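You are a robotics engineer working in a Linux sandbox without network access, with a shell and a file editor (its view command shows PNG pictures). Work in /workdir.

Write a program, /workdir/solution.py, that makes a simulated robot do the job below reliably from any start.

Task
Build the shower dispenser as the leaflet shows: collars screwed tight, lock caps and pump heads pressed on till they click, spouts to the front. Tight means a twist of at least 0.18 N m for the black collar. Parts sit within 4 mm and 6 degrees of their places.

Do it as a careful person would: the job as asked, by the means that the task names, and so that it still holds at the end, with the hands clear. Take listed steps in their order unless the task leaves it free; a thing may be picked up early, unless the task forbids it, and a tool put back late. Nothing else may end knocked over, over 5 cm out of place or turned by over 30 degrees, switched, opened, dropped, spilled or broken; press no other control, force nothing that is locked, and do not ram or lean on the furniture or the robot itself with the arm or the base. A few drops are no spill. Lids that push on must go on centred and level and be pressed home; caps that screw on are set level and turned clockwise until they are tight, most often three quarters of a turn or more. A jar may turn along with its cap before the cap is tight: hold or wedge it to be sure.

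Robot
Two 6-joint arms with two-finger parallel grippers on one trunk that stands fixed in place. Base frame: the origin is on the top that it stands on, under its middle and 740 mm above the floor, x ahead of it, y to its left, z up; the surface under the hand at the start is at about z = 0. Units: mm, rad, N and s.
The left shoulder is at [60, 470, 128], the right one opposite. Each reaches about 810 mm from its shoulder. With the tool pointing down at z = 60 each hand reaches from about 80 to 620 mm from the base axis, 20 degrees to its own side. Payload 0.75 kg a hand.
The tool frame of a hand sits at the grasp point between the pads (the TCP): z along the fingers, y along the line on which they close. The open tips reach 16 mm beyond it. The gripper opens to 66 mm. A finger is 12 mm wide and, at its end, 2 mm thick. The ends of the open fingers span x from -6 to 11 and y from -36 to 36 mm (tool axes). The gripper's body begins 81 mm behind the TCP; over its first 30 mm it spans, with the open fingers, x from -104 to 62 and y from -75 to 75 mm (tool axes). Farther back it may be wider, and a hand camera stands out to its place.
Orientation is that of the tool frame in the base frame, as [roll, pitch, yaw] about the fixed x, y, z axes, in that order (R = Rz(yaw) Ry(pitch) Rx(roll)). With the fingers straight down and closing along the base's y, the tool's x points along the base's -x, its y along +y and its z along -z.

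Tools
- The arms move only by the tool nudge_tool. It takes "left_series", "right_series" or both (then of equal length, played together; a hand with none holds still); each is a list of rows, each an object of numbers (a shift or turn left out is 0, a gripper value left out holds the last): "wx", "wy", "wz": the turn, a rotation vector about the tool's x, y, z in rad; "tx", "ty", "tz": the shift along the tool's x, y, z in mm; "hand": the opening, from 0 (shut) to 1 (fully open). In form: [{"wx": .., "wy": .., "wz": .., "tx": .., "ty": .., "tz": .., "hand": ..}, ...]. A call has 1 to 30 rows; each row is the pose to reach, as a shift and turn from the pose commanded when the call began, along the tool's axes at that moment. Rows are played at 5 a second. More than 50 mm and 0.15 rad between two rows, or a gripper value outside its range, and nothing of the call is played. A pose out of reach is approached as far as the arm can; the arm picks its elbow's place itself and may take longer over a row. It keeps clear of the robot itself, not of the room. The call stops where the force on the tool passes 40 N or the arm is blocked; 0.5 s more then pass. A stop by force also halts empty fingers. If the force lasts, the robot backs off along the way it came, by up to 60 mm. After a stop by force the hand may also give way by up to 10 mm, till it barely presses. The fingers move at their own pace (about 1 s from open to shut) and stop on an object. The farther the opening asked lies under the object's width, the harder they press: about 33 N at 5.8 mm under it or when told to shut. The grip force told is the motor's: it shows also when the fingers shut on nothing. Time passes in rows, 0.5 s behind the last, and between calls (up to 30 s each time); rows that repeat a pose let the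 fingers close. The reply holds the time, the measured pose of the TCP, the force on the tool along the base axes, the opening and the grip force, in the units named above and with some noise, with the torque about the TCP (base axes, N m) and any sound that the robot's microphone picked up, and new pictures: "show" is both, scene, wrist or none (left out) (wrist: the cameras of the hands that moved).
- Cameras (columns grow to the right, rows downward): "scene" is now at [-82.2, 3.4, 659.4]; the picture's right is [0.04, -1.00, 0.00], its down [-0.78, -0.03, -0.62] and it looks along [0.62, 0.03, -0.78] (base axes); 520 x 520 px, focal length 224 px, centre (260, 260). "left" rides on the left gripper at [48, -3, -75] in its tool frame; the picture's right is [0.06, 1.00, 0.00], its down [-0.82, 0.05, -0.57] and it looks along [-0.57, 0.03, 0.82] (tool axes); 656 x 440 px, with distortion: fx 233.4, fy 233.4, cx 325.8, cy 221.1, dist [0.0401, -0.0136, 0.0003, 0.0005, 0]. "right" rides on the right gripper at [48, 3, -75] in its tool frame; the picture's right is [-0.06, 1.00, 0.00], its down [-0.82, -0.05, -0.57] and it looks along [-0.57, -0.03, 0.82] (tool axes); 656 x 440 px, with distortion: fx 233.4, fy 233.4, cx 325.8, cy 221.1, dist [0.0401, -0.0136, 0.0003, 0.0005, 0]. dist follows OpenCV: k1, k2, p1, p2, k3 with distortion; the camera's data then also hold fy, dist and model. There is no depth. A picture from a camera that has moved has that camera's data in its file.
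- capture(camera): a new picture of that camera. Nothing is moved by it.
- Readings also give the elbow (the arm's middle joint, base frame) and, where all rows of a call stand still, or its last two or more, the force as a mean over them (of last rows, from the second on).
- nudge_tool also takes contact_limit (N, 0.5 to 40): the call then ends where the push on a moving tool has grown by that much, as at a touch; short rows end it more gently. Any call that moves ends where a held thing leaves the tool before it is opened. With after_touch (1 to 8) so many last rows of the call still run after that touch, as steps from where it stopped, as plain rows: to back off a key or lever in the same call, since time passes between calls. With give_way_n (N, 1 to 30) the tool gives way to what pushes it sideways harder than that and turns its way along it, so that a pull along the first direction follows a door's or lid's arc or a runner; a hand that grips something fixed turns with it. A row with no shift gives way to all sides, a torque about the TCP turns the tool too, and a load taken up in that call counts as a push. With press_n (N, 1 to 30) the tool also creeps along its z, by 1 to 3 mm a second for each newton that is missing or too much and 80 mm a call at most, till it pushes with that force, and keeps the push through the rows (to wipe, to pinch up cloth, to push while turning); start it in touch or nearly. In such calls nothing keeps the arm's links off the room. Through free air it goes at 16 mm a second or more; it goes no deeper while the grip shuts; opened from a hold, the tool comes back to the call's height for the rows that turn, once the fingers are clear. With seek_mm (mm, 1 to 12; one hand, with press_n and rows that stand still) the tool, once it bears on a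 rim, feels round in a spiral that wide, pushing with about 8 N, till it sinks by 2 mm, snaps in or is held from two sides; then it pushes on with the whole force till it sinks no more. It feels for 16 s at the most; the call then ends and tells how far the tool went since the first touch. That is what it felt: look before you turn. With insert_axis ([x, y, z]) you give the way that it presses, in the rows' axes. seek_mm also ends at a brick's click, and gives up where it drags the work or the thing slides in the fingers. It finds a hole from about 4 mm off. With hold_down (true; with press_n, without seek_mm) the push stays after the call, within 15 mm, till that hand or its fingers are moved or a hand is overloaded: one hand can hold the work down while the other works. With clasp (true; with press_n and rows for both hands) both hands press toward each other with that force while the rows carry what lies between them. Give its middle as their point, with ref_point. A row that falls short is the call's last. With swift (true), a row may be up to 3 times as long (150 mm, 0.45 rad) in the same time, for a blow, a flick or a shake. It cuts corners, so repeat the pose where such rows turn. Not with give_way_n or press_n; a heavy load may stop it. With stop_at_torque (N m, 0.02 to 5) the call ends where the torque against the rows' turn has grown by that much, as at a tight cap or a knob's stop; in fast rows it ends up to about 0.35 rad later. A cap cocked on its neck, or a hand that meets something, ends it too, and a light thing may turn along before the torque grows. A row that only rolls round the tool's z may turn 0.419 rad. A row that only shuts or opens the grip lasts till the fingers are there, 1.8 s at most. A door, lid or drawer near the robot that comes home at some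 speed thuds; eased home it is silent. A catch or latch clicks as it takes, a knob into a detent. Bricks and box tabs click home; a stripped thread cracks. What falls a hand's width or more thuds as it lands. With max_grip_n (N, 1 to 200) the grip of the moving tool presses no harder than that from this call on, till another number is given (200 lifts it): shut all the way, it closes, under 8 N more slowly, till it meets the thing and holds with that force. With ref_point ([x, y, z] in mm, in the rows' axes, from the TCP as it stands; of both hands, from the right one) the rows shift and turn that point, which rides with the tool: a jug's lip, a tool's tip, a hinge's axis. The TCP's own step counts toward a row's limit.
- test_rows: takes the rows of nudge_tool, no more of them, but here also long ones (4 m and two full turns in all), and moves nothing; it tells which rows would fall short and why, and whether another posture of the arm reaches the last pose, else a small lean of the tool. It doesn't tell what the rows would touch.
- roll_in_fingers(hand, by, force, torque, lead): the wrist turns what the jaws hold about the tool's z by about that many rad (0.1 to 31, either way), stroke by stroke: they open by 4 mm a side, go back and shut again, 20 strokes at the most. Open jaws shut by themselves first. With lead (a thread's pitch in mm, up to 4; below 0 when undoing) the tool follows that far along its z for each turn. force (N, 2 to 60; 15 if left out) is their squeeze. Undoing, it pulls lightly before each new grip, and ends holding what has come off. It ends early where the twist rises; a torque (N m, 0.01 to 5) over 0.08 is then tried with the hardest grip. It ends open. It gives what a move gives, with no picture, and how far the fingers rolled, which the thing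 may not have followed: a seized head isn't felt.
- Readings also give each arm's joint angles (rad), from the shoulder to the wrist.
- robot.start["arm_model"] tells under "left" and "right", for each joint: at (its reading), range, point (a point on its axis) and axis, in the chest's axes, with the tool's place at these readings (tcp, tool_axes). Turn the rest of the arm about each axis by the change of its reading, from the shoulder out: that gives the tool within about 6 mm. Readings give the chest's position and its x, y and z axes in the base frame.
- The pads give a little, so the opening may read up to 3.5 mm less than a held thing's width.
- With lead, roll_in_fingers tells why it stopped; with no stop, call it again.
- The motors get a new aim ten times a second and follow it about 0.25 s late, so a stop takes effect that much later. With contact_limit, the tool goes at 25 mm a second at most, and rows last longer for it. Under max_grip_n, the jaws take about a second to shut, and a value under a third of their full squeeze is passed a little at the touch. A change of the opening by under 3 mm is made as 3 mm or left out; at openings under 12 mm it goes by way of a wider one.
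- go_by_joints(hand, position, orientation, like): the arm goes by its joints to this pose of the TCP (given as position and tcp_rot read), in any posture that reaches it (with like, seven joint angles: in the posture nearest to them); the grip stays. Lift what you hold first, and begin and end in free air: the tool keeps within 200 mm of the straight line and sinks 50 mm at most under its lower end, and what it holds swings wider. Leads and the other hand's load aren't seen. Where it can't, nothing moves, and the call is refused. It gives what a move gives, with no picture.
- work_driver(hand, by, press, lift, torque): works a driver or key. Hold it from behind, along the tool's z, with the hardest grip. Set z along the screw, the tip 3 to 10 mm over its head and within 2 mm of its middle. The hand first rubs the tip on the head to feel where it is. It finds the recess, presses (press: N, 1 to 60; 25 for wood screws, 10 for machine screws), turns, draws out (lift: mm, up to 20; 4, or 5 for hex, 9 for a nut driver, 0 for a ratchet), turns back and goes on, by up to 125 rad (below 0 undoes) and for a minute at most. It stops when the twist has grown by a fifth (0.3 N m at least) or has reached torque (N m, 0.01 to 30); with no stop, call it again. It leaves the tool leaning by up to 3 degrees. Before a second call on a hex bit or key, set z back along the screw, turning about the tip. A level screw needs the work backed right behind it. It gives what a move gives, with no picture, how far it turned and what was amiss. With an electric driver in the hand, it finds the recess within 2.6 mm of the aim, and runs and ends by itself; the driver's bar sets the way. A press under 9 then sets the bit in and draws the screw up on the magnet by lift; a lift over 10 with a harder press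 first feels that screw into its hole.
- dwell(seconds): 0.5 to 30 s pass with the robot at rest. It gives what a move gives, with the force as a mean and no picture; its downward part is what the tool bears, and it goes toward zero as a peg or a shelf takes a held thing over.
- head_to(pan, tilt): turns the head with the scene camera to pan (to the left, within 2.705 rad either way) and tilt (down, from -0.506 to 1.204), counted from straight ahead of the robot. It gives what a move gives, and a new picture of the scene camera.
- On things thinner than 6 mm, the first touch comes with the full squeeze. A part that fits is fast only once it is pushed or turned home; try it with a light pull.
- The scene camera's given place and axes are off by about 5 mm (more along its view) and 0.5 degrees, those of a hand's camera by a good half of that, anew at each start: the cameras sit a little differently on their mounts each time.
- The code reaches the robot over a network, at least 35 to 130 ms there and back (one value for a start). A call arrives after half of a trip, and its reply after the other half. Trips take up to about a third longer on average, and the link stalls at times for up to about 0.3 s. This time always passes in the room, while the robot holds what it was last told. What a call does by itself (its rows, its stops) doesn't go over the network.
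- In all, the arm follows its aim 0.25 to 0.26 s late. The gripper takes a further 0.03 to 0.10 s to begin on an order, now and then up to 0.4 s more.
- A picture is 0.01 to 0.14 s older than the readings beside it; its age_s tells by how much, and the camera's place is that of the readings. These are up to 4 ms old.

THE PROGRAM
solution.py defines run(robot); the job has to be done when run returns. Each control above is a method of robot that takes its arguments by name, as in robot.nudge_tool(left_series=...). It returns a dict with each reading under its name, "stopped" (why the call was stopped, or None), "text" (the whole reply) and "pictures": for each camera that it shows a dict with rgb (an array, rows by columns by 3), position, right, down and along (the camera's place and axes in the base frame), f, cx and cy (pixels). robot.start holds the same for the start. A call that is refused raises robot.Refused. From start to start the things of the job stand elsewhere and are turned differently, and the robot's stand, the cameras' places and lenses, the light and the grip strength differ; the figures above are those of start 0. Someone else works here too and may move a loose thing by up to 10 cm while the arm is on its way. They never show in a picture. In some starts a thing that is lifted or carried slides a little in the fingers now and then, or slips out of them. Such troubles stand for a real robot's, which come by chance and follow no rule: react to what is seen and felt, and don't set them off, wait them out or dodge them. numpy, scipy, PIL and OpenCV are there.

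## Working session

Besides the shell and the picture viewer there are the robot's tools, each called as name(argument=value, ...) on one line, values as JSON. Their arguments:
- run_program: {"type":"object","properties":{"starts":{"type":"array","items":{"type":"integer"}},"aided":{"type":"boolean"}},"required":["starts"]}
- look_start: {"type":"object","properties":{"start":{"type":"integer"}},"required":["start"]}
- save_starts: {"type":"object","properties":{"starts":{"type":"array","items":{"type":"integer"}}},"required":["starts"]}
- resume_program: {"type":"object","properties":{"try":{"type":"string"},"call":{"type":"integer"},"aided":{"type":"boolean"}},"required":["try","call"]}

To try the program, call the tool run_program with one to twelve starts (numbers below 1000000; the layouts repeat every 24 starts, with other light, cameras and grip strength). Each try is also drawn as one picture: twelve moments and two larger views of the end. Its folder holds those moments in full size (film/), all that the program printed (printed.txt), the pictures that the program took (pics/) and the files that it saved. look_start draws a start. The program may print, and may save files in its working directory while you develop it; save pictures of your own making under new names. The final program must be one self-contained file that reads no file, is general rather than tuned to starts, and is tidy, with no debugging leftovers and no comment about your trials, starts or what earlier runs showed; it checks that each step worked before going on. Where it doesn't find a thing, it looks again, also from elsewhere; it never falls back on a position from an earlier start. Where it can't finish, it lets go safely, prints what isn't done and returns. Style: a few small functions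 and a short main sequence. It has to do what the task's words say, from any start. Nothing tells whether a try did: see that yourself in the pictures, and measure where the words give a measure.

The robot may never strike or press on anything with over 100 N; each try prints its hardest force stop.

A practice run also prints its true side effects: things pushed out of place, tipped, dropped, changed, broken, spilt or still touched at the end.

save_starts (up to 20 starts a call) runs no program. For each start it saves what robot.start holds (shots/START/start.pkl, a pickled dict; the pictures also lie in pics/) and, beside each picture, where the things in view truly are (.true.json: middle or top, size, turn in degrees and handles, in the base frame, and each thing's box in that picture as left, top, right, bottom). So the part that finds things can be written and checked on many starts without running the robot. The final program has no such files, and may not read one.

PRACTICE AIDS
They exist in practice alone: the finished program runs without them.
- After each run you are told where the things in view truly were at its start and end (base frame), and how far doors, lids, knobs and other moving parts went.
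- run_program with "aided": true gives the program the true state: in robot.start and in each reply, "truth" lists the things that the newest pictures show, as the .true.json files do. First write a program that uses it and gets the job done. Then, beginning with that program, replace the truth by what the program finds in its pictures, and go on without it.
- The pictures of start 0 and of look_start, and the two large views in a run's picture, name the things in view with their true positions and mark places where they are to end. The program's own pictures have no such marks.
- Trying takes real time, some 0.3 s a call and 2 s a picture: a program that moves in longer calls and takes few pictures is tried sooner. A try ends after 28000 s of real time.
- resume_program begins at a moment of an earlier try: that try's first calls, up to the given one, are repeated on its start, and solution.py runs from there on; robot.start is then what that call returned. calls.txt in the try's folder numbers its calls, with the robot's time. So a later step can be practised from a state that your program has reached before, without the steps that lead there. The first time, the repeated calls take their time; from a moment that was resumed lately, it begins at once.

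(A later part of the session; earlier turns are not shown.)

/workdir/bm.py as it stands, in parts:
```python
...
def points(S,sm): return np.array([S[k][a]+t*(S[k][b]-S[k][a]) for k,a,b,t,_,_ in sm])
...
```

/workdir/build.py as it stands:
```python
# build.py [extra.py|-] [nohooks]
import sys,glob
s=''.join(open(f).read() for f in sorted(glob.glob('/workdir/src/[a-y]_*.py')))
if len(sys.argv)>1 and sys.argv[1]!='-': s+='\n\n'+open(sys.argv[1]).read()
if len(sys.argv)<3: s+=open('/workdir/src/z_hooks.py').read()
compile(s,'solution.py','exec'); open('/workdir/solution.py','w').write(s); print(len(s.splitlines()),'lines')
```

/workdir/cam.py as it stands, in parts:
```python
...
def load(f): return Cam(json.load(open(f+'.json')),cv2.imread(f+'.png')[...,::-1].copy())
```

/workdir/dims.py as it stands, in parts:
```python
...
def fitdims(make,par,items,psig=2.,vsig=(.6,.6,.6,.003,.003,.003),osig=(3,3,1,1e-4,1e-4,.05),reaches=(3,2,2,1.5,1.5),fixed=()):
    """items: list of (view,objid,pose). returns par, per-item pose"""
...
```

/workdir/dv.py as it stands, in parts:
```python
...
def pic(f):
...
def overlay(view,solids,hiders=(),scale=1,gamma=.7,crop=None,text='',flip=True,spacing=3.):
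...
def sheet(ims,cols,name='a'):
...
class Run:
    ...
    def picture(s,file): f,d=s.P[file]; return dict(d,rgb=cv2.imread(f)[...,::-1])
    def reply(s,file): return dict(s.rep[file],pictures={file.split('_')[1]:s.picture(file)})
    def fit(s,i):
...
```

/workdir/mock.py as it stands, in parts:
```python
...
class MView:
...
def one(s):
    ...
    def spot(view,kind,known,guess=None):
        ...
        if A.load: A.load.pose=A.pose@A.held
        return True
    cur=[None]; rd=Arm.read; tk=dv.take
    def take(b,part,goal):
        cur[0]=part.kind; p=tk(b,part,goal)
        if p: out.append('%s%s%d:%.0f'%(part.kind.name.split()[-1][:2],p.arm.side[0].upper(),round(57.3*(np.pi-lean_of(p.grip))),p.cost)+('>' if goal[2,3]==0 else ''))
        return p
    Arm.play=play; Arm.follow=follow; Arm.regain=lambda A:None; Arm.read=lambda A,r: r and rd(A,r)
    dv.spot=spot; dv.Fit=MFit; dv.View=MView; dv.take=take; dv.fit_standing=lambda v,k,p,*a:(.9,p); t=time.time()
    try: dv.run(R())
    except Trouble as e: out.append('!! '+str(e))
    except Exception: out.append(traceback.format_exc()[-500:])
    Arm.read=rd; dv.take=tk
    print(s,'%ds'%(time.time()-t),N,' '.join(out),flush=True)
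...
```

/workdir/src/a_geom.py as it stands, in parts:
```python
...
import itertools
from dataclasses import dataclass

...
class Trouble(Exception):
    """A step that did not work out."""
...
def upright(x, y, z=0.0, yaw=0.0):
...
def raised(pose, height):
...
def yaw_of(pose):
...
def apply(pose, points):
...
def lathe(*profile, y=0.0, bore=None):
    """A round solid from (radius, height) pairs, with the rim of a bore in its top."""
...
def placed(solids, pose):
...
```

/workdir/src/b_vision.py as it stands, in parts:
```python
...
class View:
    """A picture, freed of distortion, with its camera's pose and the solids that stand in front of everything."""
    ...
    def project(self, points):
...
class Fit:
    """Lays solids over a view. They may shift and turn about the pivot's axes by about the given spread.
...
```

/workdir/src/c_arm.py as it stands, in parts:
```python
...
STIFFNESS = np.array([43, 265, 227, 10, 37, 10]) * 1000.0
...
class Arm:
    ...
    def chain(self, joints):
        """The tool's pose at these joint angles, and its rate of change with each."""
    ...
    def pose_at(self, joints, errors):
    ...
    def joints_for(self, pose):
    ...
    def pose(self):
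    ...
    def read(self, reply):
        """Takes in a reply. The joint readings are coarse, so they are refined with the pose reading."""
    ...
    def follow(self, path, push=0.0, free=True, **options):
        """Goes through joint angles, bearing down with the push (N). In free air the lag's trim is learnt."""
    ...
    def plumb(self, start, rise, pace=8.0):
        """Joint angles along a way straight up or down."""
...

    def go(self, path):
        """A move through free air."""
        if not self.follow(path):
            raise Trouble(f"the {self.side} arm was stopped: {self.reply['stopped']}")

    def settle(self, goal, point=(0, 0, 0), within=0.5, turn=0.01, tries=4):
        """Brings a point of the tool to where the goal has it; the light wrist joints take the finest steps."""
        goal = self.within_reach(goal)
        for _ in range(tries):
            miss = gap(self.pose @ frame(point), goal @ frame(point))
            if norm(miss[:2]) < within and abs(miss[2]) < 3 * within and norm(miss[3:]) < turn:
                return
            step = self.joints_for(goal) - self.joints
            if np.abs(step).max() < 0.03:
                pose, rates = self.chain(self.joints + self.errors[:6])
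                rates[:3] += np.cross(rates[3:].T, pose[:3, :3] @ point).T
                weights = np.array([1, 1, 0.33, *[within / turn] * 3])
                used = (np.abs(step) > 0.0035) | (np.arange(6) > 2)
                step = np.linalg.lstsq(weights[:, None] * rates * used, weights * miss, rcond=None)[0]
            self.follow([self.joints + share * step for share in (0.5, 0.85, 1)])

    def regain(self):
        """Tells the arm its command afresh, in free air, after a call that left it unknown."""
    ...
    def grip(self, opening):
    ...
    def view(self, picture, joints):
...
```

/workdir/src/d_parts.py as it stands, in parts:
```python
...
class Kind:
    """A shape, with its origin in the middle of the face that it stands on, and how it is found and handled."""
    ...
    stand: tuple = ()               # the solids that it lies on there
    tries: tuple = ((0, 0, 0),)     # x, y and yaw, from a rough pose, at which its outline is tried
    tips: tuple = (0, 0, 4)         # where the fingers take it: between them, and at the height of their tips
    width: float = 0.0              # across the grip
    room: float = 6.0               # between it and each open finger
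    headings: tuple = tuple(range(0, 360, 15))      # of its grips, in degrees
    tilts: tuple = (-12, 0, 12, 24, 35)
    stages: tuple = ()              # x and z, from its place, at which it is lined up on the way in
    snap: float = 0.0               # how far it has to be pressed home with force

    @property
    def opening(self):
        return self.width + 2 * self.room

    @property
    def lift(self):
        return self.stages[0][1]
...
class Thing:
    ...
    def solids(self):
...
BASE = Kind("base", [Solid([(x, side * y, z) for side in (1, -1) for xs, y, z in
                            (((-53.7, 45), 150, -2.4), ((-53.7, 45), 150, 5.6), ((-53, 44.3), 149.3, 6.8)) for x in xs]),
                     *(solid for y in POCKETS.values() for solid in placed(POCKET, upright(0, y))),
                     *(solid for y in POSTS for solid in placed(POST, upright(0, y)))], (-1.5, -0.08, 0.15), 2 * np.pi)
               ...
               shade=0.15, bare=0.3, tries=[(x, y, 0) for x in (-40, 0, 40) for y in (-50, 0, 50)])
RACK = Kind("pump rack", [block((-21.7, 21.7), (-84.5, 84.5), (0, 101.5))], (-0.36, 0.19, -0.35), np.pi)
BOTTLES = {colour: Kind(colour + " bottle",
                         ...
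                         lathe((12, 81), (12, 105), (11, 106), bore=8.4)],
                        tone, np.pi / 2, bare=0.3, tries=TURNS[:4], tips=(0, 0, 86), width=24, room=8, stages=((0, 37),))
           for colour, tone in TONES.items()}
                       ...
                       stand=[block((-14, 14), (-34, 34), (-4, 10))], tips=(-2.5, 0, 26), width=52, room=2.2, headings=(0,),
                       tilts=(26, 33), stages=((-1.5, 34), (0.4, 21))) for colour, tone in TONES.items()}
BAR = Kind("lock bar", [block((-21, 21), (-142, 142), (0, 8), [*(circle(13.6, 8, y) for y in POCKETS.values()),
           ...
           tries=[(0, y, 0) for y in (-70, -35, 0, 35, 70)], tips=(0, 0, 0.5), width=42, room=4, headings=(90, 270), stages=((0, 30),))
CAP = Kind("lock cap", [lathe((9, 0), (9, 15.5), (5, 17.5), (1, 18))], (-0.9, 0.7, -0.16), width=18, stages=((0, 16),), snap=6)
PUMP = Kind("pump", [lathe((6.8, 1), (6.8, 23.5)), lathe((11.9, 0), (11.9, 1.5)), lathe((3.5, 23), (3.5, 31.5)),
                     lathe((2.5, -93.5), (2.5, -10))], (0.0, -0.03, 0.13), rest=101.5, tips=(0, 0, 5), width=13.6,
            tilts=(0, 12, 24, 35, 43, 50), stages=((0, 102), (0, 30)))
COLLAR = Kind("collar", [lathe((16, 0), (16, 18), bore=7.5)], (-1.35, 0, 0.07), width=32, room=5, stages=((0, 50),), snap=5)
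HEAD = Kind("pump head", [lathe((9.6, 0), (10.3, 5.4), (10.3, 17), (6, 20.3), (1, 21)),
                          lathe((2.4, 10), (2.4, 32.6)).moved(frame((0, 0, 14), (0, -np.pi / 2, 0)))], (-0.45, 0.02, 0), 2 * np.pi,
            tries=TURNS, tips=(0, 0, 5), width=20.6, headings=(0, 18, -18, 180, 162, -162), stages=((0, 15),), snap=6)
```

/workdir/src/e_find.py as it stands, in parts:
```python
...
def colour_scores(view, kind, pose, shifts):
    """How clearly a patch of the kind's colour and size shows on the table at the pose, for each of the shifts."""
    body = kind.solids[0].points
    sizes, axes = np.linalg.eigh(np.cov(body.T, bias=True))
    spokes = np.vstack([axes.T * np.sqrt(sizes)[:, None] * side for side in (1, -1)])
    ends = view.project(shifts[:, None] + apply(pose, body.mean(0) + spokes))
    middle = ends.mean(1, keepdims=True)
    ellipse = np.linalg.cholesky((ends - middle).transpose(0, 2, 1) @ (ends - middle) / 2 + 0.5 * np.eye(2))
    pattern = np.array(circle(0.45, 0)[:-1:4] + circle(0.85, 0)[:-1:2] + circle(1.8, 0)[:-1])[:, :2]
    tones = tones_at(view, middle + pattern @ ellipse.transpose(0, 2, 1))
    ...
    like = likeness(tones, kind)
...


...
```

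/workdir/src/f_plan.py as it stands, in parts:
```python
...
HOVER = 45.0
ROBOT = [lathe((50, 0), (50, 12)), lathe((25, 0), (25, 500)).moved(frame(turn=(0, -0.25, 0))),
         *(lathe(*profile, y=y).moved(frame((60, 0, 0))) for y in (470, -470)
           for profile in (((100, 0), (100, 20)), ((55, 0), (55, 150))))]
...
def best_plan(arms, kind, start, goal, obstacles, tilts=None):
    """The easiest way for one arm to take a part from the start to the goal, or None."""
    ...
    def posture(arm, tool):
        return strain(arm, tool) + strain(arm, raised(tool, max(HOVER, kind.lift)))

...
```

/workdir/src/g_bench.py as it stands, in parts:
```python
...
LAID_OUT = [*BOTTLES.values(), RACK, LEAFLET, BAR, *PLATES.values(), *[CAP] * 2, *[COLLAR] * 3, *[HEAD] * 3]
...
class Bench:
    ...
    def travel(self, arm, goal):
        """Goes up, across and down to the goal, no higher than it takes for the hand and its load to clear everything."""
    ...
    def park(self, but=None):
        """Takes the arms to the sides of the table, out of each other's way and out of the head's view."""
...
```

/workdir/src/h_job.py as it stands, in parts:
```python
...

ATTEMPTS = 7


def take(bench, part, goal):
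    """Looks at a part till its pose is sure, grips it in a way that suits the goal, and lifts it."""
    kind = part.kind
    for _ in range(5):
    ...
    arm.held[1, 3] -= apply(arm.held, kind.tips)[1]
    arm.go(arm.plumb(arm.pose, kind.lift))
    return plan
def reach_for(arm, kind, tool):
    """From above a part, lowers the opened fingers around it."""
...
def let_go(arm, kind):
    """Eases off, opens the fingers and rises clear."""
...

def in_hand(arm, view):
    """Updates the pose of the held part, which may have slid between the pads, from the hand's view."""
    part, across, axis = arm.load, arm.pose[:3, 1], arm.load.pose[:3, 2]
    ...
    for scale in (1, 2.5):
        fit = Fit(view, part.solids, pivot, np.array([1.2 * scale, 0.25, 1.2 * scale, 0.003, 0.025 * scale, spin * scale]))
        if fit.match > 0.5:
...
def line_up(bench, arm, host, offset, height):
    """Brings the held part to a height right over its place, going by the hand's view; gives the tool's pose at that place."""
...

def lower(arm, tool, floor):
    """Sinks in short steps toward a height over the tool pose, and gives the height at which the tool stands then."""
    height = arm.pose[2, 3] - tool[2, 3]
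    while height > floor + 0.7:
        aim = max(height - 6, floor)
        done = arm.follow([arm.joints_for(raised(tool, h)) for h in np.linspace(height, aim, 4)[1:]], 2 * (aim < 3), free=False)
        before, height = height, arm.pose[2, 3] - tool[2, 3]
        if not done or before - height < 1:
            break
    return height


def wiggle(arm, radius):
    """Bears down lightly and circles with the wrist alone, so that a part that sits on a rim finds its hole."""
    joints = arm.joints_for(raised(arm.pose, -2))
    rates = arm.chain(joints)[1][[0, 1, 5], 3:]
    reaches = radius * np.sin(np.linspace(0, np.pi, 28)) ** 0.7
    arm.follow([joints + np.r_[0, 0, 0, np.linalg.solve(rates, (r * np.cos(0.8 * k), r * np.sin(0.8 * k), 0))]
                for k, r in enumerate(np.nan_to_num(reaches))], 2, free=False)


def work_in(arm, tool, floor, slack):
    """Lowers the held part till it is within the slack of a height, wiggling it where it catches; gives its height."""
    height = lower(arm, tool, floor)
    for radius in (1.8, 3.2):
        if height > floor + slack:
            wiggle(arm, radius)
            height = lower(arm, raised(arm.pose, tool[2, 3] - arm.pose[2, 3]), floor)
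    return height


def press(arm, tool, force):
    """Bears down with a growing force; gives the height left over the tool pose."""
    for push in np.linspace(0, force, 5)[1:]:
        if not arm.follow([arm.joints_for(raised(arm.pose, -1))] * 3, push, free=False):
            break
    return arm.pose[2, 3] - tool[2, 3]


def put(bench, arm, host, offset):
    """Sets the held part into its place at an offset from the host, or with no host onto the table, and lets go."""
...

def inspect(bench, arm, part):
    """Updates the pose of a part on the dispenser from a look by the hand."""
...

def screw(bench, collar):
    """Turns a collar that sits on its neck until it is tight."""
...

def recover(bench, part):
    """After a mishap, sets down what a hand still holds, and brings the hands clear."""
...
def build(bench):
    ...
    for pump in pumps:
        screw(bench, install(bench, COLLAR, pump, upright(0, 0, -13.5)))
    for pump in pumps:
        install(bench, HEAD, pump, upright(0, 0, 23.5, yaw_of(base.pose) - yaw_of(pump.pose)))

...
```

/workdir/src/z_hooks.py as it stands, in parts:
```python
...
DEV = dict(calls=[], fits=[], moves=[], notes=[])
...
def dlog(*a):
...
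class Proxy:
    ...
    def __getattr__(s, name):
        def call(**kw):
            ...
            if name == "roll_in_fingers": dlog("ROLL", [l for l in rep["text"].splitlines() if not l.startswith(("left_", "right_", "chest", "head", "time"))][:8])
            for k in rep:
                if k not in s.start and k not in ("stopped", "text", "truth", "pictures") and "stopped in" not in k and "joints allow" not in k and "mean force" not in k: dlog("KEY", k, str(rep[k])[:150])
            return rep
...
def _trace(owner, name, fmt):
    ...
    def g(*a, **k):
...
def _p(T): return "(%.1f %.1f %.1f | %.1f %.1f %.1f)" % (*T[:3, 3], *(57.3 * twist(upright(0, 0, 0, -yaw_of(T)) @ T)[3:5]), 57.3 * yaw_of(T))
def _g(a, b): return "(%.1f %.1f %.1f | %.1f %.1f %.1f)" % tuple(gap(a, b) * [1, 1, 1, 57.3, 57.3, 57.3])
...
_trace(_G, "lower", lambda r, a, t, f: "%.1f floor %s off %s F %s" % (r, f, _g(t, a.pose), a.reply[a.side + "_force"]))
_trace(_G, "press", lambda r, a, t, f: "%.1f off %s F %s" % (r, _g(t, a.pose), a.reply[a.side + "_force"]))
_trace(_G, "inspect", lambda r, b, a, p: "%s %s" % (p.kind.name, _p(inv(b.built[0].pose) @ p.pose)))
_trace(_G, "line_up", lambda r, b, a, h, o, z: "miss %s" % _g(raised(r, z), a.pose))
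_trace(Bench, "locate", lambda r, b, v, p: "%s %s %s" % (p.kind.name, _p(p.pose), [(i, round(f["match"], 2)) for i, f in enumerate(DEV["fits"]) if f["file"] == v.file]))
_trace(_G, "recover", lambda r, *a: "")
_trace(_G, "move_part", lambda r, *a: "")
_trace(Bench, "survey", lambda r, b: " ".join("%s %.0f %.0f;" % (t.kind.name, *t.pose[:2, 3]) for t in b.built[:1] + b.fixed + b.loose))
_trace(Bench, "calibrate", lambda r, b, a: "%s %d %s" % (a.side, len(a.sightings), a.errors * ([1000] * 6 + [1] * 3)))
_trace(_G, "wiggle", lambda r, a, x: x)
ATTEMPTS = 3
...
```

```bash
cd /workdir; cut -c1-200 runs/013_start6/dev.txt; python3 - <<'E'
import pickle
D=pickle.load(open('/workdir/runs/013_start6/dev.pkl','rb'))
for i,c in enumerate(D['calls']):
    for t in c[2].get('truth') or []:
        if t['name']=='black collar' and t['centre'][2]>50: print(i,t['centre'],t['yaw'],t['tilt'])
E
```

```text
[5 980] run dz -1.7 w 31.8 g 5.7 [-4, 10, 12, 13]
[12 1004] run dz -2.7 w 31.1 g 9.5 [-4, 13, 14, 13]
[37 1041] force 6 dz -5.3 w 31.5 g 6.2 [1, 9, 4, 10, 11, 10, 8, 11, 11, 9, 7, 6, 9, 12, 8, 11, 11, 11, 11, 14, 12, 17]
[55 1067] force 9 dz -5.0 w 29.4 g 8.5 [-6, 9, 9, 12, 16, 15, 17, 19, 26, 23, 18, 14, 15, 15]
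[72 1086] force 12 dz -4.7 w 28.3 g 9.9 [-9, 8, 9, 9, 9, 13, 18, 22, 24, 23, 22, 18, 15, -1]
[89 1103] force 17 dz -4.6 w 29.4 g 16.5 [-3, 5, 12, 13, 16, 19, 25, 26, 26, 31, 28, 15, 15, 13]
[106 1122] force 24 dz -4.4 w 29.7 g 17.3 [-2, 4, 7, 8, 10, 15, 17, 22, 27, 35, 32, 11, 13, 18]
[123 1138] force 200 dz -4.2 w 29.4 g 32.7 [-7, 4, 16, 16, 16, 16, 20, 26, 27, 37, 49, 43, 15, 33]
0 [333.0, 80.0, 115.0] -65.0 0
1 [334.0, 79.0, 115.0] -65.0 0
2 [334.0, 79.0, 114.0] -151.0 0
3 [334.0, 79.0, 113.0] 123.0 0
4 [333.0, 80.0, 113.0] 37.0 0
5 [334.0, 80.0, 113.0] 37.0 0
6 [334.0, 80.0, 113.0] 37.0 0
7 [334.0, 80.0, 113.0] 37.0 0
8 [334.0, 80.0, 113.0] 37.0 0
9 [334.0, 79.0, 112.0] -48.0 0
10 [334.0, 79.0, 111.0] -134.0 0
11 [333.0, 81.0, 111.0] 140.0 1
12 [334.0, 80.0, 110.0] 141.0 0
13 [334.0, 80.0, 110.0] 141.0 0
14 [334.0, 80.0, 110.0] 141.0 0
15 [334.0, 81.0, 110.0] 141.0 0
16 [334.0, 80.0, 110.0] 130.0 0
17 [334.0, 80.0, 110.0] 118.0 0
18 [334.0, 80.0, 110.0] 107.0 0
19 [334.0, 80.0, 110.0] 96.0 0
20 [334.0, 80.0, 110.0] 85.0 0
21 [334.0, 80.0, 110.0] 73.0 0
22 [334.0, 79.0, 110.0] 62.0 0
23 [334.0, 79.0, 110.0] 51.0 0
24 [334.0, 79.0, 110.0] 39.0 0
25 [334.0, 79.0, 110.0] 28.0 0
26 [334.0, 79.0, 110.0] 16.0 0
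27 [334.0, 79.0, 109.0] 5.0 0
28 [333.0, 79.0, 109.0] -7.0 0
29 [333.0, 79.0, 109.0] -18.0 0
30 [333.0, 79.0, 109.0] -29.0 0
31 [333.0, 79.0, 109.0] -41.0 1
32 [333.0, 80.0, 109.0] -52.0 1
33 [333.0, 80.0, 109.0] -64.0 1
34 [333.0, 80.0, 109.0] -72.0 1
35 [333.0, 80.0, 109.0] -75.0 1
36 [331.0, 80.0, 109.0] -75.0 2
37 [334.0, 80.0, 109.0] -74.0 0
38 [334.0, 80.0, 109.0] -74.0 0
39 [334.0, 80.0, 109.0] -74.0 0
40 [334.0, 80.0, 109.0] -74.0 0
41 [334.0, 80.0, 109.0] -74.0 0
42 [334.0, 80.0, 109.0] -75.0 0
43 [334.0, 80.0, 109.0] -75.0 0
44 [334.0, 80.0, 109.0] -75.0 0
45 [334.0, 80.0, 109.0] -75.0 0
46 [334.0, 80.0, 109.0] -75.0 0
47 [334.0, 80.0, 109.0] -76.0 0
48 [334.0, 80.0, 109.0] -76.0 0
49 [334.0, 80.0, 109.0] -76.0 0
50 [334.0, 81.0, 109.0] -76.0 0
51 [334.0, 81.0, 109.0] -77.0 1
52 [334.0, 81.0, 109.0] -77.0 1
53 [335.0, 81.0, 109.0] -77.0 1
54 [337.0, 81.0, 109.0] -77.0 2
55 [334.0, 80.0, 109.0] -75.0 0
56 [334.0, 80.0, 109.0] -75.0 0
57 [334.0, 80.0, 109.0] -75.0 0
58 [333.0, 80.0, 109.0] -75.0 0
59 [333.0, 80.0, 109.0] -76.0 1
60 [333.0, 80.0, 109.0] -77.0 1
61 [333.0, 80.0, 109.0] -77.0 0
62 [333.0, 80.0, 109.0] -77.0 0
63 [333.0, 80.0, 109.0] -77.0 0
64 [333.0, 80.0, 109.0] -77.0 0
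65 [334.0, 80.0, 109.0] -78.0 0
66 [334.0, 80.0, 109.0] -78.0 0
67 [334.0, 81.0, 109.0] -78.0 0
68 [334.0, 81.0, 109.0] -78.0 1
69 [335.0, 81.0, 109.0] -78.0 1
70 [335.0, 80.0, 109.0] -78.0 1
71 [337.0, 81.0, 109.0] -75.0 2
72 [334.0, 80.0, 109.0] -75.0 0
73 [334.0, 80.0, 109.0] -75.0 0
74 [334.0, 80.0, 109.0] -75.0 0
75 [334.0, 81.0, 109.0] -75.0 0
76 [334.0, 81.0, 109.0] -76.0 0
77 [334.0, 80.0, 109.0] -76.0 0
78 [334.0, 80.0, 109.0] -77.0 0
79 [334.0, 80.0, 109.0] -77.0 0
80 [334.0, 80.0, 109.0] -77.0 0
81 [334.0, 80.0, 109.0] -77.0 0
82 [334.0, 80.0, 109.0] -78.0 0
83 [334.0, 80.0, 109.0] -79.0 0
84 [334.0, 80.0, 109.0] -80.0 0
85 [334.0, 81.0, 109.0] -80.0 0
86 [334.0, 82.0, 109.0] -80.0 1
87 [335.0, 81.0, 109.0] -80.0 1
88 [336.0, 81.0, 109.0] -78.0 1
89 [335.0, 80.0, 109.0] -78.0 0
90 [335.0, 80.0, 109.0] -78.0 0
91 [335.0, 80.0, 109.0] -78.0 0
92 [333.0, 81.0, 109.0] -78.0 1
93 [333.0, 81.0, 109.0] -78.0 1
94 [333.0, 81.0, 109.0] -79.0 1
95 [333.0, 81.0, 109.0] -79.0 1
96 [333.0, 81.0, 109.0] -79.0 1
97 [334.0, 81.0, 109.0] -79.0 1
98 [334.0, 81.0, 109.0] -80.0 1
99 [334.0, 81.0, 109.0] -80.0 0
100 [334.0, 81.0, 109.0] -80.0 0
101 [334.0, 81.0, 109.0] -82.0 0
102 [334.0, 81.0, 109.0] -82.0 1
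103 [334.0, 81.0, 109.0] -82.0 1
104 [334.0, 81.0, 109.0] -82.0 1
105 [336.0, 80.0, 109.0] -81.0 1
106 [334.0, 80.0, 109.0] -80.0 0
107 [334.0, 80.0, 109.0] -80.0 0
108 [334.0, 80.0, 109.0] -80.0 0
109 [333.0, 80.0, 109.0] -80.0 0
110 [333.0, 80.0, 109.0] -80.0 0
111 [333.0, 80.0, 109.0] -81.0 0
112 [333.0, 81.0, 109.0] -81.0 0
113 [334.0, 81.0, 109.0] -81.0 0
114 [334.0, 81.0, 109.0] -81.0 1
115 [334.0, 81.0, 109.0] -81.0 1
116 [334.0, 81.0, 109.0] -81.0 1
117 [334.0, 81.0, 109.0] -82.0 0
118 [334.0, 81.0, 109.0] -84.0 0
119 [334.0, 81.0, 109.0] -87.0 0
120 [334.0, 81.0, 109.0] -87.0 0
121 [334.0, 81.0, 109.0] -87.0 1
122 [335.0, 81.0, 109.0] -88.0 1
123 [334.0, 80.0, 109.0] -86.0 0
124 [334.0, 80.0, 109.0] -86.0 0
```

```bash
cd /workdir && export OMP_NUM_THREADS=1 OPENBLAS_NUM_THREADS=1
cat >> dims.py <<'E'
def pose_of(kind_pts,pts):
    a,b=kind_pts,pts; Rm=Rotation.align_vectors(b-b.mean(0),a-a.mean(0))[0].as_matrix(); T=np.eye(4); T[:3,:3]=Rm; T[:3,3]=b.mean(0)-Rm@a.mean(0); return T
def gather(R,kind,who,minm=.55,pts=None):
    out=[];seen=set(); a=kind.solids[0].points if pts is None else pts
    for i,f in enumerate(R.D['fits']):
        b=f['solids'][0][0]
        if f['who'].startswith(who) and f['match']>minm and a.shape==b.shape and abs(norm(a-a.mean(0))-norm(b-b.mean(0)))<.05:
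            v,S,f=R.fit(i); T=pose_of(a,apply(f['move'],S[0].points)); key=(f['file'],*(T[:2,3]/20).round())
            if key not in seen and norm(T[:3,3]-v.pose[:3,3])<220: seen.add(key); out.append((v,R.dir+str(key),T))
    return out
E
cat > t35.py <<'E'
from dims import *
R=Run('011_start6'); ims=[]
k=dict(vsig=(.1,.1,.1,.001,.001,.001))
it=gather(R,PUMP,('in_hand','inspect')); print(len(it))
mk=lambda g:[lathe((g.r,1),(g.r,g.zb)),lathe((g.rf,0),(g.rf,g.zf)),lathe((g.rs,23),(g.rs,g.zs-1),(g.rs-1,g.zs)),lathe((g.rt,g.zc),(g.rl,g.zl),(g.rl,.5)),lathe((g.rt,g.zt),(g.rt,-30))]
S,P,o,d=fitdims(mk,dict(r=6.8,zb=23.5,rf=11.9,zf=1.5,rs=3.5,zs=31.5,rt=2.5,zc=-36,rl=6.8,zl=-28,zt=-93.5),it,osig=(.7,.7,.7,.01,.01,1e-4),psig=2,fixed=('zs',),reaches=(4,3,2,2,1.5),**k)
ims+=[overlay(it[i][0],placed(S,P[i]),scale=2,crop=(130,260)) for i in (0,3)]
it=gather(R,COLLAR,('in_hand','fit_standing')); print(len(it))
S,P,o,d=fitdims(lambda g:[lathe((g.r0,0),(g.r1,g.z1),(g.r2,18),bore=g.b)],dict(r0=16.4,r1=16.4,z1=16,r2=15.8,b=7.5),it,osig=(1,1,.7,.003,.003,1e-4),psig=1,**k)
ims+=[overlay(it[i][0],placed(S,P[i]),scale=3,crop=(100,170)) for i in (1,)]
it=gather(R,CAP,('fit_standing',)); print(len(it))
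S,P,o,d=fitdims(lambda g:[lathe((g.r0,0),(g.r0,g.z1),(g.r2,g.z2))],dict(r0=9,z1=16,r2=6,z2=18),it,osig=(1,1,.3,.003,.003,1e-4),psig=1,**k)
ims+=[overlay(it[i][0],placed(S,P[i]),scale=6,crop=(50,85)) for i in (1,)]
sheet(ims,4)
E
python3 t35.py; python3 - <<'E'
import pickle,numpy as np
D=pickle.load(open('/workdir/runs/013_start6/dev.pkl','rb'))
print([c[2]['left_ft_torque'][2] for c in D['calls'][107:122]])
E
```

```text
9
r=6.77(0.04) zb=22.29(0.09) rf=11.96(0.05) zf=0.03(0.09) rs=3.63(0.03) zs=31.50(0.00) rt=3.05(0.06) zc=-36.76(1.15) rl=7.42(0.06) zl=-30.02(0.36) zt=-92.13(1.23) match 0.87
6
r0=16.19(0.08) r1=16.93(0.09) z1=15.80(0.39) r2=16.08(0.05) b=8.07(0.05) match 0.84
5
r0=8.86(0.07) z1=16.14(0.36) r2=6.00(1.00) z2=18.00(1.00) match 0.90
[0.01, -0.01, -0.02, 0.06, 0.13, 0.2, 0.15, 0.19, 0.27, 0.31, 0.35, 0.54, 0.7, 0.57, 0.2]
```

View /workdir/v/a.png

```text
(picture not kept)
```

```bash
cd /workdir && export OMP_NUM_THREADS=1 OPENBLAS_NUM_THREADS=1 && python3 - <<'E'
import pickle
D=pickle.load(open('/workdir/runs/011_start1/dev.pkl','rb'))
for k in (231,232): print([l for l in D['calls'][k][2]['text'].splitlines() if not l.startswith(("left_","right_","chest","head","time"))])
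def sub(f,a,b,n=1):
    s=open(f).read(); assert a in s,(f,a); open(f,'w').write(s.replace(a,b,n))
def between(f,a,b,new):
    s=open(f).read(); i=s.index(a); j=s.index(b,i) if b else len(s); open(f,'w').write(s[:i]+new+s[j:])
between('src/d_parts.py','CAP = Kind','HEAD = Kind','''CAP = Kind("lock cap", [lathe((8.9, 0), (8.9, 16.1), (6, 18))], (-1.0, 0.8, -0.16), tips=(0, 0, 3), width=18, stages=((0, 14),), snap=True)
PUMP = Kind("pump", [lathe((6.8, 1), (6.8, 23.6)), lathe((12, 0), (12, 1.3)), lathe((3.6, 23), (3.6, 31.8), (2.6, 32.8)),
                     lathe((3, -35.5), (7.4, -28.7), (7.4, 0.5)), lathe((3, -92), (3, -35))], (0.0, -0.03, 0.13), rest=100.2,
            tips=(0, 0, 4), width=13.6, tilts=(0, 12, 24, 35, 43, 50), stages=((0, 100), (0, 38)))
COLLAR = Kind("collar", [lathe((16.2, 0), (16.8, 15.8), (16.1, 18), bore=8)], (-1.35, 0, 0.07), tips=(0, 0, 2.5), width=32, room=5,
              stages=((0, 44), (0, 18), (0, 11)))
''')
sub('src/d_parts.py','stages=((0, 15),), snap=6','stages=((0, 13),), snap=True')
sub('src/d_parts.py','snap: float = 0.0               # how far it has to be pressed home with force','snap: bool = False              # whether it has to be pressed home with force')
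sub('src/d_parts.py','stages=((0, 37),)','stages=((0, 32),)')
sub('src/d_parts.py','(-1.5, 34), (0.4, 21)','(-1.5, 32), (0.2, 21)')
sub('src/d_parts.py','(0, 101.5))]','(0, 100.5))]')
between('src/e_find.py','    body = kind.solids[0].points\n    sizes','    middle = ends','''    low, high = kind.solids[0].points.min(0), kind.solids[0].points.max(0)
    spokes = np.vstack([np.diag(high - low) * side for side in (SPOKE, -SPOKE)])
    ends = view.project(shifts[:, None] + apply(pose, (low + high) / 2 + spokes))
''')
sub('src/e_find.py','TABLE = ','SPOKE = 0.43\nTABLE = ')
sub('src/f_plan.py','max(HOVER, kind.lift)','kind.lift')
f='src/c_arm.py'
sub(f,'''                pose, rates = self.chain(self.joints + self.errors[:6])
                rates[:3] += np.cross(rates[3:].T, pose[:3, :3] @ point).T
                weights = np.array([1, 1, 0.33, *[within / turn] * 3])
''','''                weights = np.array([1, 1, 0.33, *[within / turn] * 3])
''')
sub(f,'weights[:, None] * rates * used','weights[:, None] * self.rates(point) * used')
sub(f,'''    def go(self, path):''','''    def rates(self, point):
        """How a point of the tool shifts, and the tool turns, with each joint."""
        pose, rates = self.chain(self.joints + self.errors[:6])
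        return np.vstack([rates[:3] + np.cross(rates[3:].T, pose[:3, :3] @ point).T, rates[3:]])

    def dip(self, depth, point):
        """Joint angles that lower a point of the tool without the elbow, whose jerks would throw it sideways."""
        step, moving = np.zeros(6), [1, 3, 4, 5]
        step[moving] = np.linalg.solve(self.rates(point)[np.ix_([0, 1, 2, 5], moving)], (0, 0, -depth, 0))
        return [self.joints + share * step for share in np.linspace(0, 1, 8)[1:]]

    def go(self, path):''')
f='src/h_job.py'
sub(f,'def in_hand(arm, view):','def in_hand(arm, view, hiders):')
sub(f,'0.025 * scale, spin * scale]))','0.025 * scale, spin * scale]), hiders)')
sub(f,'in_hand(arm, view)\n','in_hand(arm, view, [solid for thing in bench.built for solid in thing.solids])\n')
between(f,'def lower(','def inspect(','''def lower(arm, tool, floor):
    """Sinks in short steps toward a height over the tool pose, and gives the height at which the tool stands then."""
    arm.follow(arm.dip(7, arm.held[:3, 3]), free=False)
    height = arm.pose[2, 3] - tool[2, 3]
    while height > floor + 1.5:
        aim = max(height - 6, floor)
        done = arm.follow([arm.joints_for(raised(tool, h)) for h in np.linspace(height, aim, 5)[1:]], 2 * (aim < 3), free=False)
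        before, height = height, arm.pose[2, 3] - tool[2, 3]
        if not done or before - height < 1:
            break
    return height


def press(arm, tool):
    """Bears down harder and harder till the part clicks; gives the height left over the tool pose."""
    for push in (6, 12, 18, 24, 30, 35):
        here = raised(tool, arm.pose[2, 3] - tool[2, 3] - 1)
        if not arm.follow([arm.joints_for(here)] * 3, push, free=False) or "click" in arm.reply["text"]:
            break
    return arm.pose[2, 3] - tool[2, 3]


def put(bench, arm, host, offset):
    """Sets the held part into its place at an offset from the host, or with no host onto the table, and lets go.

    Where it catches on a rim, it is lifted and tried again a little to the side.
    """
    part, kind = arm.load, arm.load.kind
    stages = kind.stages if host else ((0, kind.lift if offset[2, 3] > 3 else 8),)
    goal = host.pose @ offset if host else offset
    bench.travel(arm, raised(goal, stages[0][1]) @ inv(arm.held))
    for (x, height), (_, floor) in zip(stages, [*stages[1:], (0, -2)]):
        for dx, dy in NUDGES:
            tool = line_up(bench, arm, host, offset @ upright(x + dx, dy), height)
            left = lower(arm, tool, floor)
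            if host and kind.snap:
                left = press(arm, tool)
            if left < max(floor, 0) + 3.5:
                break
            arm.follow(arm.plumb(arm.pose, height - left), free=False)
            arm.regain()
        else:
            arm.go(arm.plumb(arm.pose, stages[0][1] - height))
            raise Trouble(f"the {kind.name} does not go into its place")
    let_go(arm, kind)
    part.pose = goal


''')
sub(f,'ATTEMPTS = 7\n','''ATTEMPTS = 7
NUDGES = ((0, 0), (0, 0), (0, 1), (0, -1), (1, 0), (-1, 0))
PITCH = 3.0
TIGHT = 300.0       # N mm at the roll joint, whose friction takes up to 80 of them
''')
between(f,'def screw(','def recover(','''def turn_down(arm, tool):
    """Turns the collar between the fingers clockwise, stroke by stroke, till it resists; gives the angle that it took."""
    turned = 0.0

    def roll_to(angle):
        joints = arm.joints_for(raised(tool, -0.7 - min(turned, 4 * np.pi) * PITCH / (2 * np.pi)))
        rolls = np.linspace(arm.joints[5], angle, 2 + int(abs(angle - arm.joints[5]) / 0.11))[1:]
        if not arm.follow([np.r_[joints[:5], roll] for roll in rolls], free=False):
            raise Trouble(f"the {arm.side} hand was stopped while turning a collar")
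        return STIFFNESS[5] * (arm.aim[5] - arm.joints[5])

    for _ in range(6):
        arm.grip(COLLAR.opening)
        roll_to(-2.3)
        arm.grip(0)
        torque = 0.0
        while arm.joints[5] < 2.3 and arm.width > COLLAR.width - 2.5:
            before = arm.joints[5]
            torque = roll_to(before + (0.22 if torque < 0.6 * TIGHT else 0.1))
            turned += arm.joints[5] - before
            if torque > TIGHT:
                return turned
    raise Trouble("a collar does not get tight")


def screw(bench, collar):
    """Screws a collar that sits on its neck tight."""
    plan = best_plan(bench.arms, replace(COLLAR, tilts=(0,), stages=((0, 18),)), collar.pose, collar.pose, bench.solids(collar))
    if plan is None:
        raise Trouble("no hand can turn a collar")
    arm = plan.arm
    bench.park(but=arm)
    bench.travel(arm, raised(collar.pose @ plan.grip, HOVER + 15))
    tool = inspect(bench, arm, collar) @ upright(*collar.pose[:3, 3], yaw_of(collar.pose)) @ plan.grip
    reach_for(arm, COLLAR, tool)
    turn_down(arm, tool)
    let_go(arm, COLLAR)
    collar.pose = raised(collar.pose, -2 * PITCH)
    inspect(bench, arm, collar)


''')
sub(f,'upright(0, 0, -13.5)','upright(0, 0, -6)')
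sub(f,'upright(0, 0, 23.5,','upright(0, 0, 24,')
sub('src/a_geom.py','import dataclass','import dataclass, replace')
f='src/z_hooks.py'
sub(f,'_trace(_G, "wiggle", lambda r, a, x: x)','_trace(_G, "turn_down", lambda r, a, t: "%.2f w %.1f %s" % (r, a.width, [round(1000 * (m["aim"][5] - m["q"][5])) for m in DEV["moves"][-9:]]))')
sub(f,'lambda r, a, t, f: "%.1f off %s F %s" % (r, _g(t, a.pose), a.reply[a.side + "_force"])','lambda r, a, t: "%.1f off %s %s" % (r, _g(t, a.pose), [(m["push"], round(a.pose_at(m["q"], a.errors)[2, 3] - t[2, 3], 1), DEV["calls"][m["n"] - 1][2][a.side + "_force"][2]) for m in DEV["moves"][-7:] if m["who"] == "press"])')
sub(f,'''            for k in rep:
''','''            extra = [l for l in rep["text"].splitlines() if not l.startswith(("left_", "right_", "chest", "head", "time", "stopped", "picture", "truth"))]
            if extra and name != "head_to" and not kw.get("show"): dlog("TEXT", str(extra)[:200])
            for k in rep:
''')
sub(f,''', _p(p.pose), [(i, round(f["match"], 2)) for i, f in enumerate(DEV["fits"]) if f["file"] == v.file])''',''', _p(p.pose), [(i, round(f["match"], 2)) for i, f in enumerate(DEV["fits"]) if f["file"] == v.file][:4])''')
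sub(f,'_trace(_G, "move_part", lambda r, *a: "")','_trace(_G, "move_part", lambda r, *a: r)')
E
cat t23.py | head -40
```

```text
["left joints allow a turn about the tool's z of: [2.443, -3.665]", 'stopped in row 22 (left hand): the held thing left the tool; the commanded pose is now the measured one']
["left joints allow a turn about the tool's z of: [2.443, -3.665]"]
from dv import *
from multiprocessing import Pool
ROBOT=[lathe((50,0),(50,12)),lathe((25,0),(25,500)).moved(frame(turn=(0,-.25,0))),*(lathe((100,0),(100,20),(55,130),y=y).moved(frame((60,0,0))) for y in(470,-470))]
def one(n):
    if isinstance(n,str): r=Run(n); f=[k for k in r.P if 'scene' in k][3]; v=View(r.picture(f)); s=int(n.split('start')[1])
    else: v=View(pic(f'shots/{n}/pics/000_scene')); s=n
    th=json.load(open(f'shots/{s}/pics/000_scene.true.json'))['things']; known=list(ROBOT); out=[]; t=time.time()
    for kind,c in [(BASE,1),*[(k,1) for k in BOTTLES.values()],(RACK,1),(LEAFLET,1),(BAR,1),*[(k,1) for k in PLATES.values()],(CAP,2),(COLLAR,3),(HEAD,4)]:
      for _ in range(c):
        sc,p=spot(v,kind,TABLE,known)
        if p is None: out.append(kind.name[:3]+' -'); continue
        if kind is BASE:
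            f=Fit(v,placed(kind.solids,p),p,(3,3,8,.003,.003,.01)); p=f.move@p; out.append('z%.0f'%p[2,3]); v.pose=raised(v.pose,-p[2,3]); p=raised(p,-p[2,3]); P=max([t['centre'] for t in th if 'tube' in t['name']],key=lambda p:p[1]); off=p[:2,3]-(P[0]-99.5,P[1]+244); out.append('%d,%d'%tuple(off))
        known+=placed(kind.solids,p); w=kind.name.split()
        T=[t['centre'] for t in th if all(x in t['name'] for x in w)] if kind is not RACK else [t['centre'] for t in th if 'tube' in t['name']]
        out.append(w[0][0]+w[-1][0]+'%d'%(100*sc)+('/%d'%min(norm(np.array(T)[:,:2]+off-apply(p,(-11*(kind is HEAD),0,0))[:2],axis=1)) if T else ''))
    print(n,' '.join(out),flush=True)
    c=v.project([330,0,0])
    return cv2.getRectSubPix(overlay(v,known,scale=1.3,flip=False,gamma=1),(640,380),tuple(c*1.3))
if __name__=='__main__':
    cv2.setNumThreads(1)
    ims=Pool(2).map(one,[a if '_' in a else int(a) for a in sys.argv[1:]]); sheet(ims[:6],2)
```

```bash
cd /workdir && export OMP_NUM_THREADS=1 OPENBLAS_NUM_THREADS=1 && cat > t23.py <<'E'
from dv import *
import dv
from multiprocessing import Pool
def one(a):
    n,sp=a; dv.SPOKE=sp
    if isinstance(n,str): r=Run(n); f=[k for k in r.P if 'scene' in k][1]; v=View(r.picture(f)); s=int(n.split('start')[1])%24
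    else: v=View(pic(f'shots/{n}/pics/000_scene')); s=n
    th=json.load(open(f'shots/{s}/pics/000_scene.true.json'))['things']; known=list(ROBOT); out=[]
    for kind in [BASE,*LAID_OUT]:
        sc,p=spot(v,kind,known)
        if p is None: out.append(kind.name.split()[-1]+'-'); continue
        if kind is BASE:
            f=Fit(v,placed(kind.solids,p),p,(3,3,8,.003,.003,.01)); p=f.move@p; v.pose=raised(v.pose,-p[2,3]); p=raised(p,-p[2,3]); P=max([t['centre'] for t in th if 'tube' in t['name']],key=lambda p:p[1]); off=p[:2,3]-(P[0]-99.5,P[1]+244)
            if norm(off)>20 or sc<.5: out.append('BASE%d/%d'%(100*sc,norm(off)))
        known+=placed(kind.solids,p); w=kind.name.split()
        T=[t['centre'] for t in th if all(x in t['name'] for x in w)] if kind is not RACK else [t['centre'] for t in th if 'tube' in t['name']]
        e=min(norm(np.array(T)[:,:2]+off-apply(p,(-11*(kind is HEAD),0,0))[:2],axis=1)) if T else 0
        if e>18: out.append(w[-1]+'%d'%e)
    return '%s:%s'%(n,','.join(out)) if out else ''
if __name__=='__main__':
    cv2.setNumThreads(1)
    for sp in sys.argv[1].split(','):
        r=Pool(2).map(one,[(a if '_' in a else int(a),float(sp)) for a in sys.argv[2:]]); print(sp,' '.join(r))
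E
python3 t23.py 0.4,0.46,0.52 011_start1 011_start3 011_start6 010_start1 0 2 4 5 7 9 12 15 18 22; python3 mock.py 1 6 2>&1 | tail
```

```text
0.4 011_start1:bottle34,bottle35,plate20,plate178,head129 011_start3:bottle323,plate327 011_start6:plate257,head22 010_start1:bottle22,bottle20,head18 0:bottle26,rack20 2:rack23,plate193 4:head1017 5:plate63 7:bottle563,plate173,head19 9:bottle26,bottle19,plate63  15:bottle25,bottle39 18:head18 
0.46    010_start1:plate22,plate19   4:head1021  7:bottle21,head19 9:bottle21  15:plate25  
0.52 011_start1:head129  011_start6:plate256 010_start1:plate24,collar204   4:head1005 5:plate27 7:head19 9:bottle22,head26 12:plate58 15:plate24  
6 13s [494, 2940] boL24:2 boL12:1 boR24:1 plL26:11 plL26:11 plL26:9 baL0:3 caL12:3 caR0:2 puR35:7 puR12:5 puR0:4 coR24:5 !! a collar does not get tight
1 13s [492, 2856] boL12:0 boL0:0 boL0:0 plL26:11 plL26:10 plL26:8 baL0:3 caL0:2 caR0:2 puR43:10 puR24:6 puR12:4 coL24:2 !! a collar does not get tight
```

```bash
cd /workdir && export OMP_NUM_THREADS=1 OPENBLAS_NUM_THREADS=1 && python3 - <<'E'
def sub(f,a,b,n=1):
    s=open(f).read(); assert a in s,(f,a); open(f,'w').write(s.replace(a,b,n))
sub('src/e_find.py','SPOKE = 0.43\n','')
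sub('src/e_find.py','(SPOKE, -SPOKE)','(0.46, -0.46)')
sub('mock.py','dv.spot=spot;','dv.turn_down=lambda a,t:12.7; dv.spot=spot;')
sub('src/z_hooks.py','''if not l.startswith(("left_", "right_", "chest", "head", "time", "stopped", "picture", "truth"))]''','''if not l.startswith(("left_", "right_", "chest", "head", "time", "stopped", "picture", "truth")) and "joints allow" not in l]''')
E
python3 mock.py 1 6 22 5 2>&1 | tail; python3 build.py
```

```text
1 17s [496, 3384] boL12:0 boL0:0 boL0:0 plL26:11 plL26:10 plL26:8 baL0:3 caL0:2 caR0:2 puR43:10 puR24:6 puR12:4 coL24:2 coR24:2 coR0:1 heL0:1 heR24:5 heR0:2
6 17s [496, 3446] boL24:2 boL12:1 boR24:1 plL26:11 plL26:11 plL26:9 baL0:3 caL12:3 caR0:2 puR35:7 puR12:5 puR0:4 coR24:5 coR12:1 coR0:1 heR35:8 heR12:4 heR0:2
5 16s [511, 3534] boL24:2 boL12:0 boR0:0 plL26:12 plL26:12 plL26:8> plR26:12 baL12:3 caR12:3 caR0:2 puR12:4 puR0:4 puR0:4 coR0:6 coR12:1 coR12:1 heR12:1 heR12:2 heR0:1
22 189s [318, 2092] boL12:1 boL0:0 boL0:0 plL26:11 plL26:10 plL26:8 baL0:3 caL0:2 caR12:3 puR43:10 puR24:6 puR12:4 !! no hand can get at the collar
1232 lines
```

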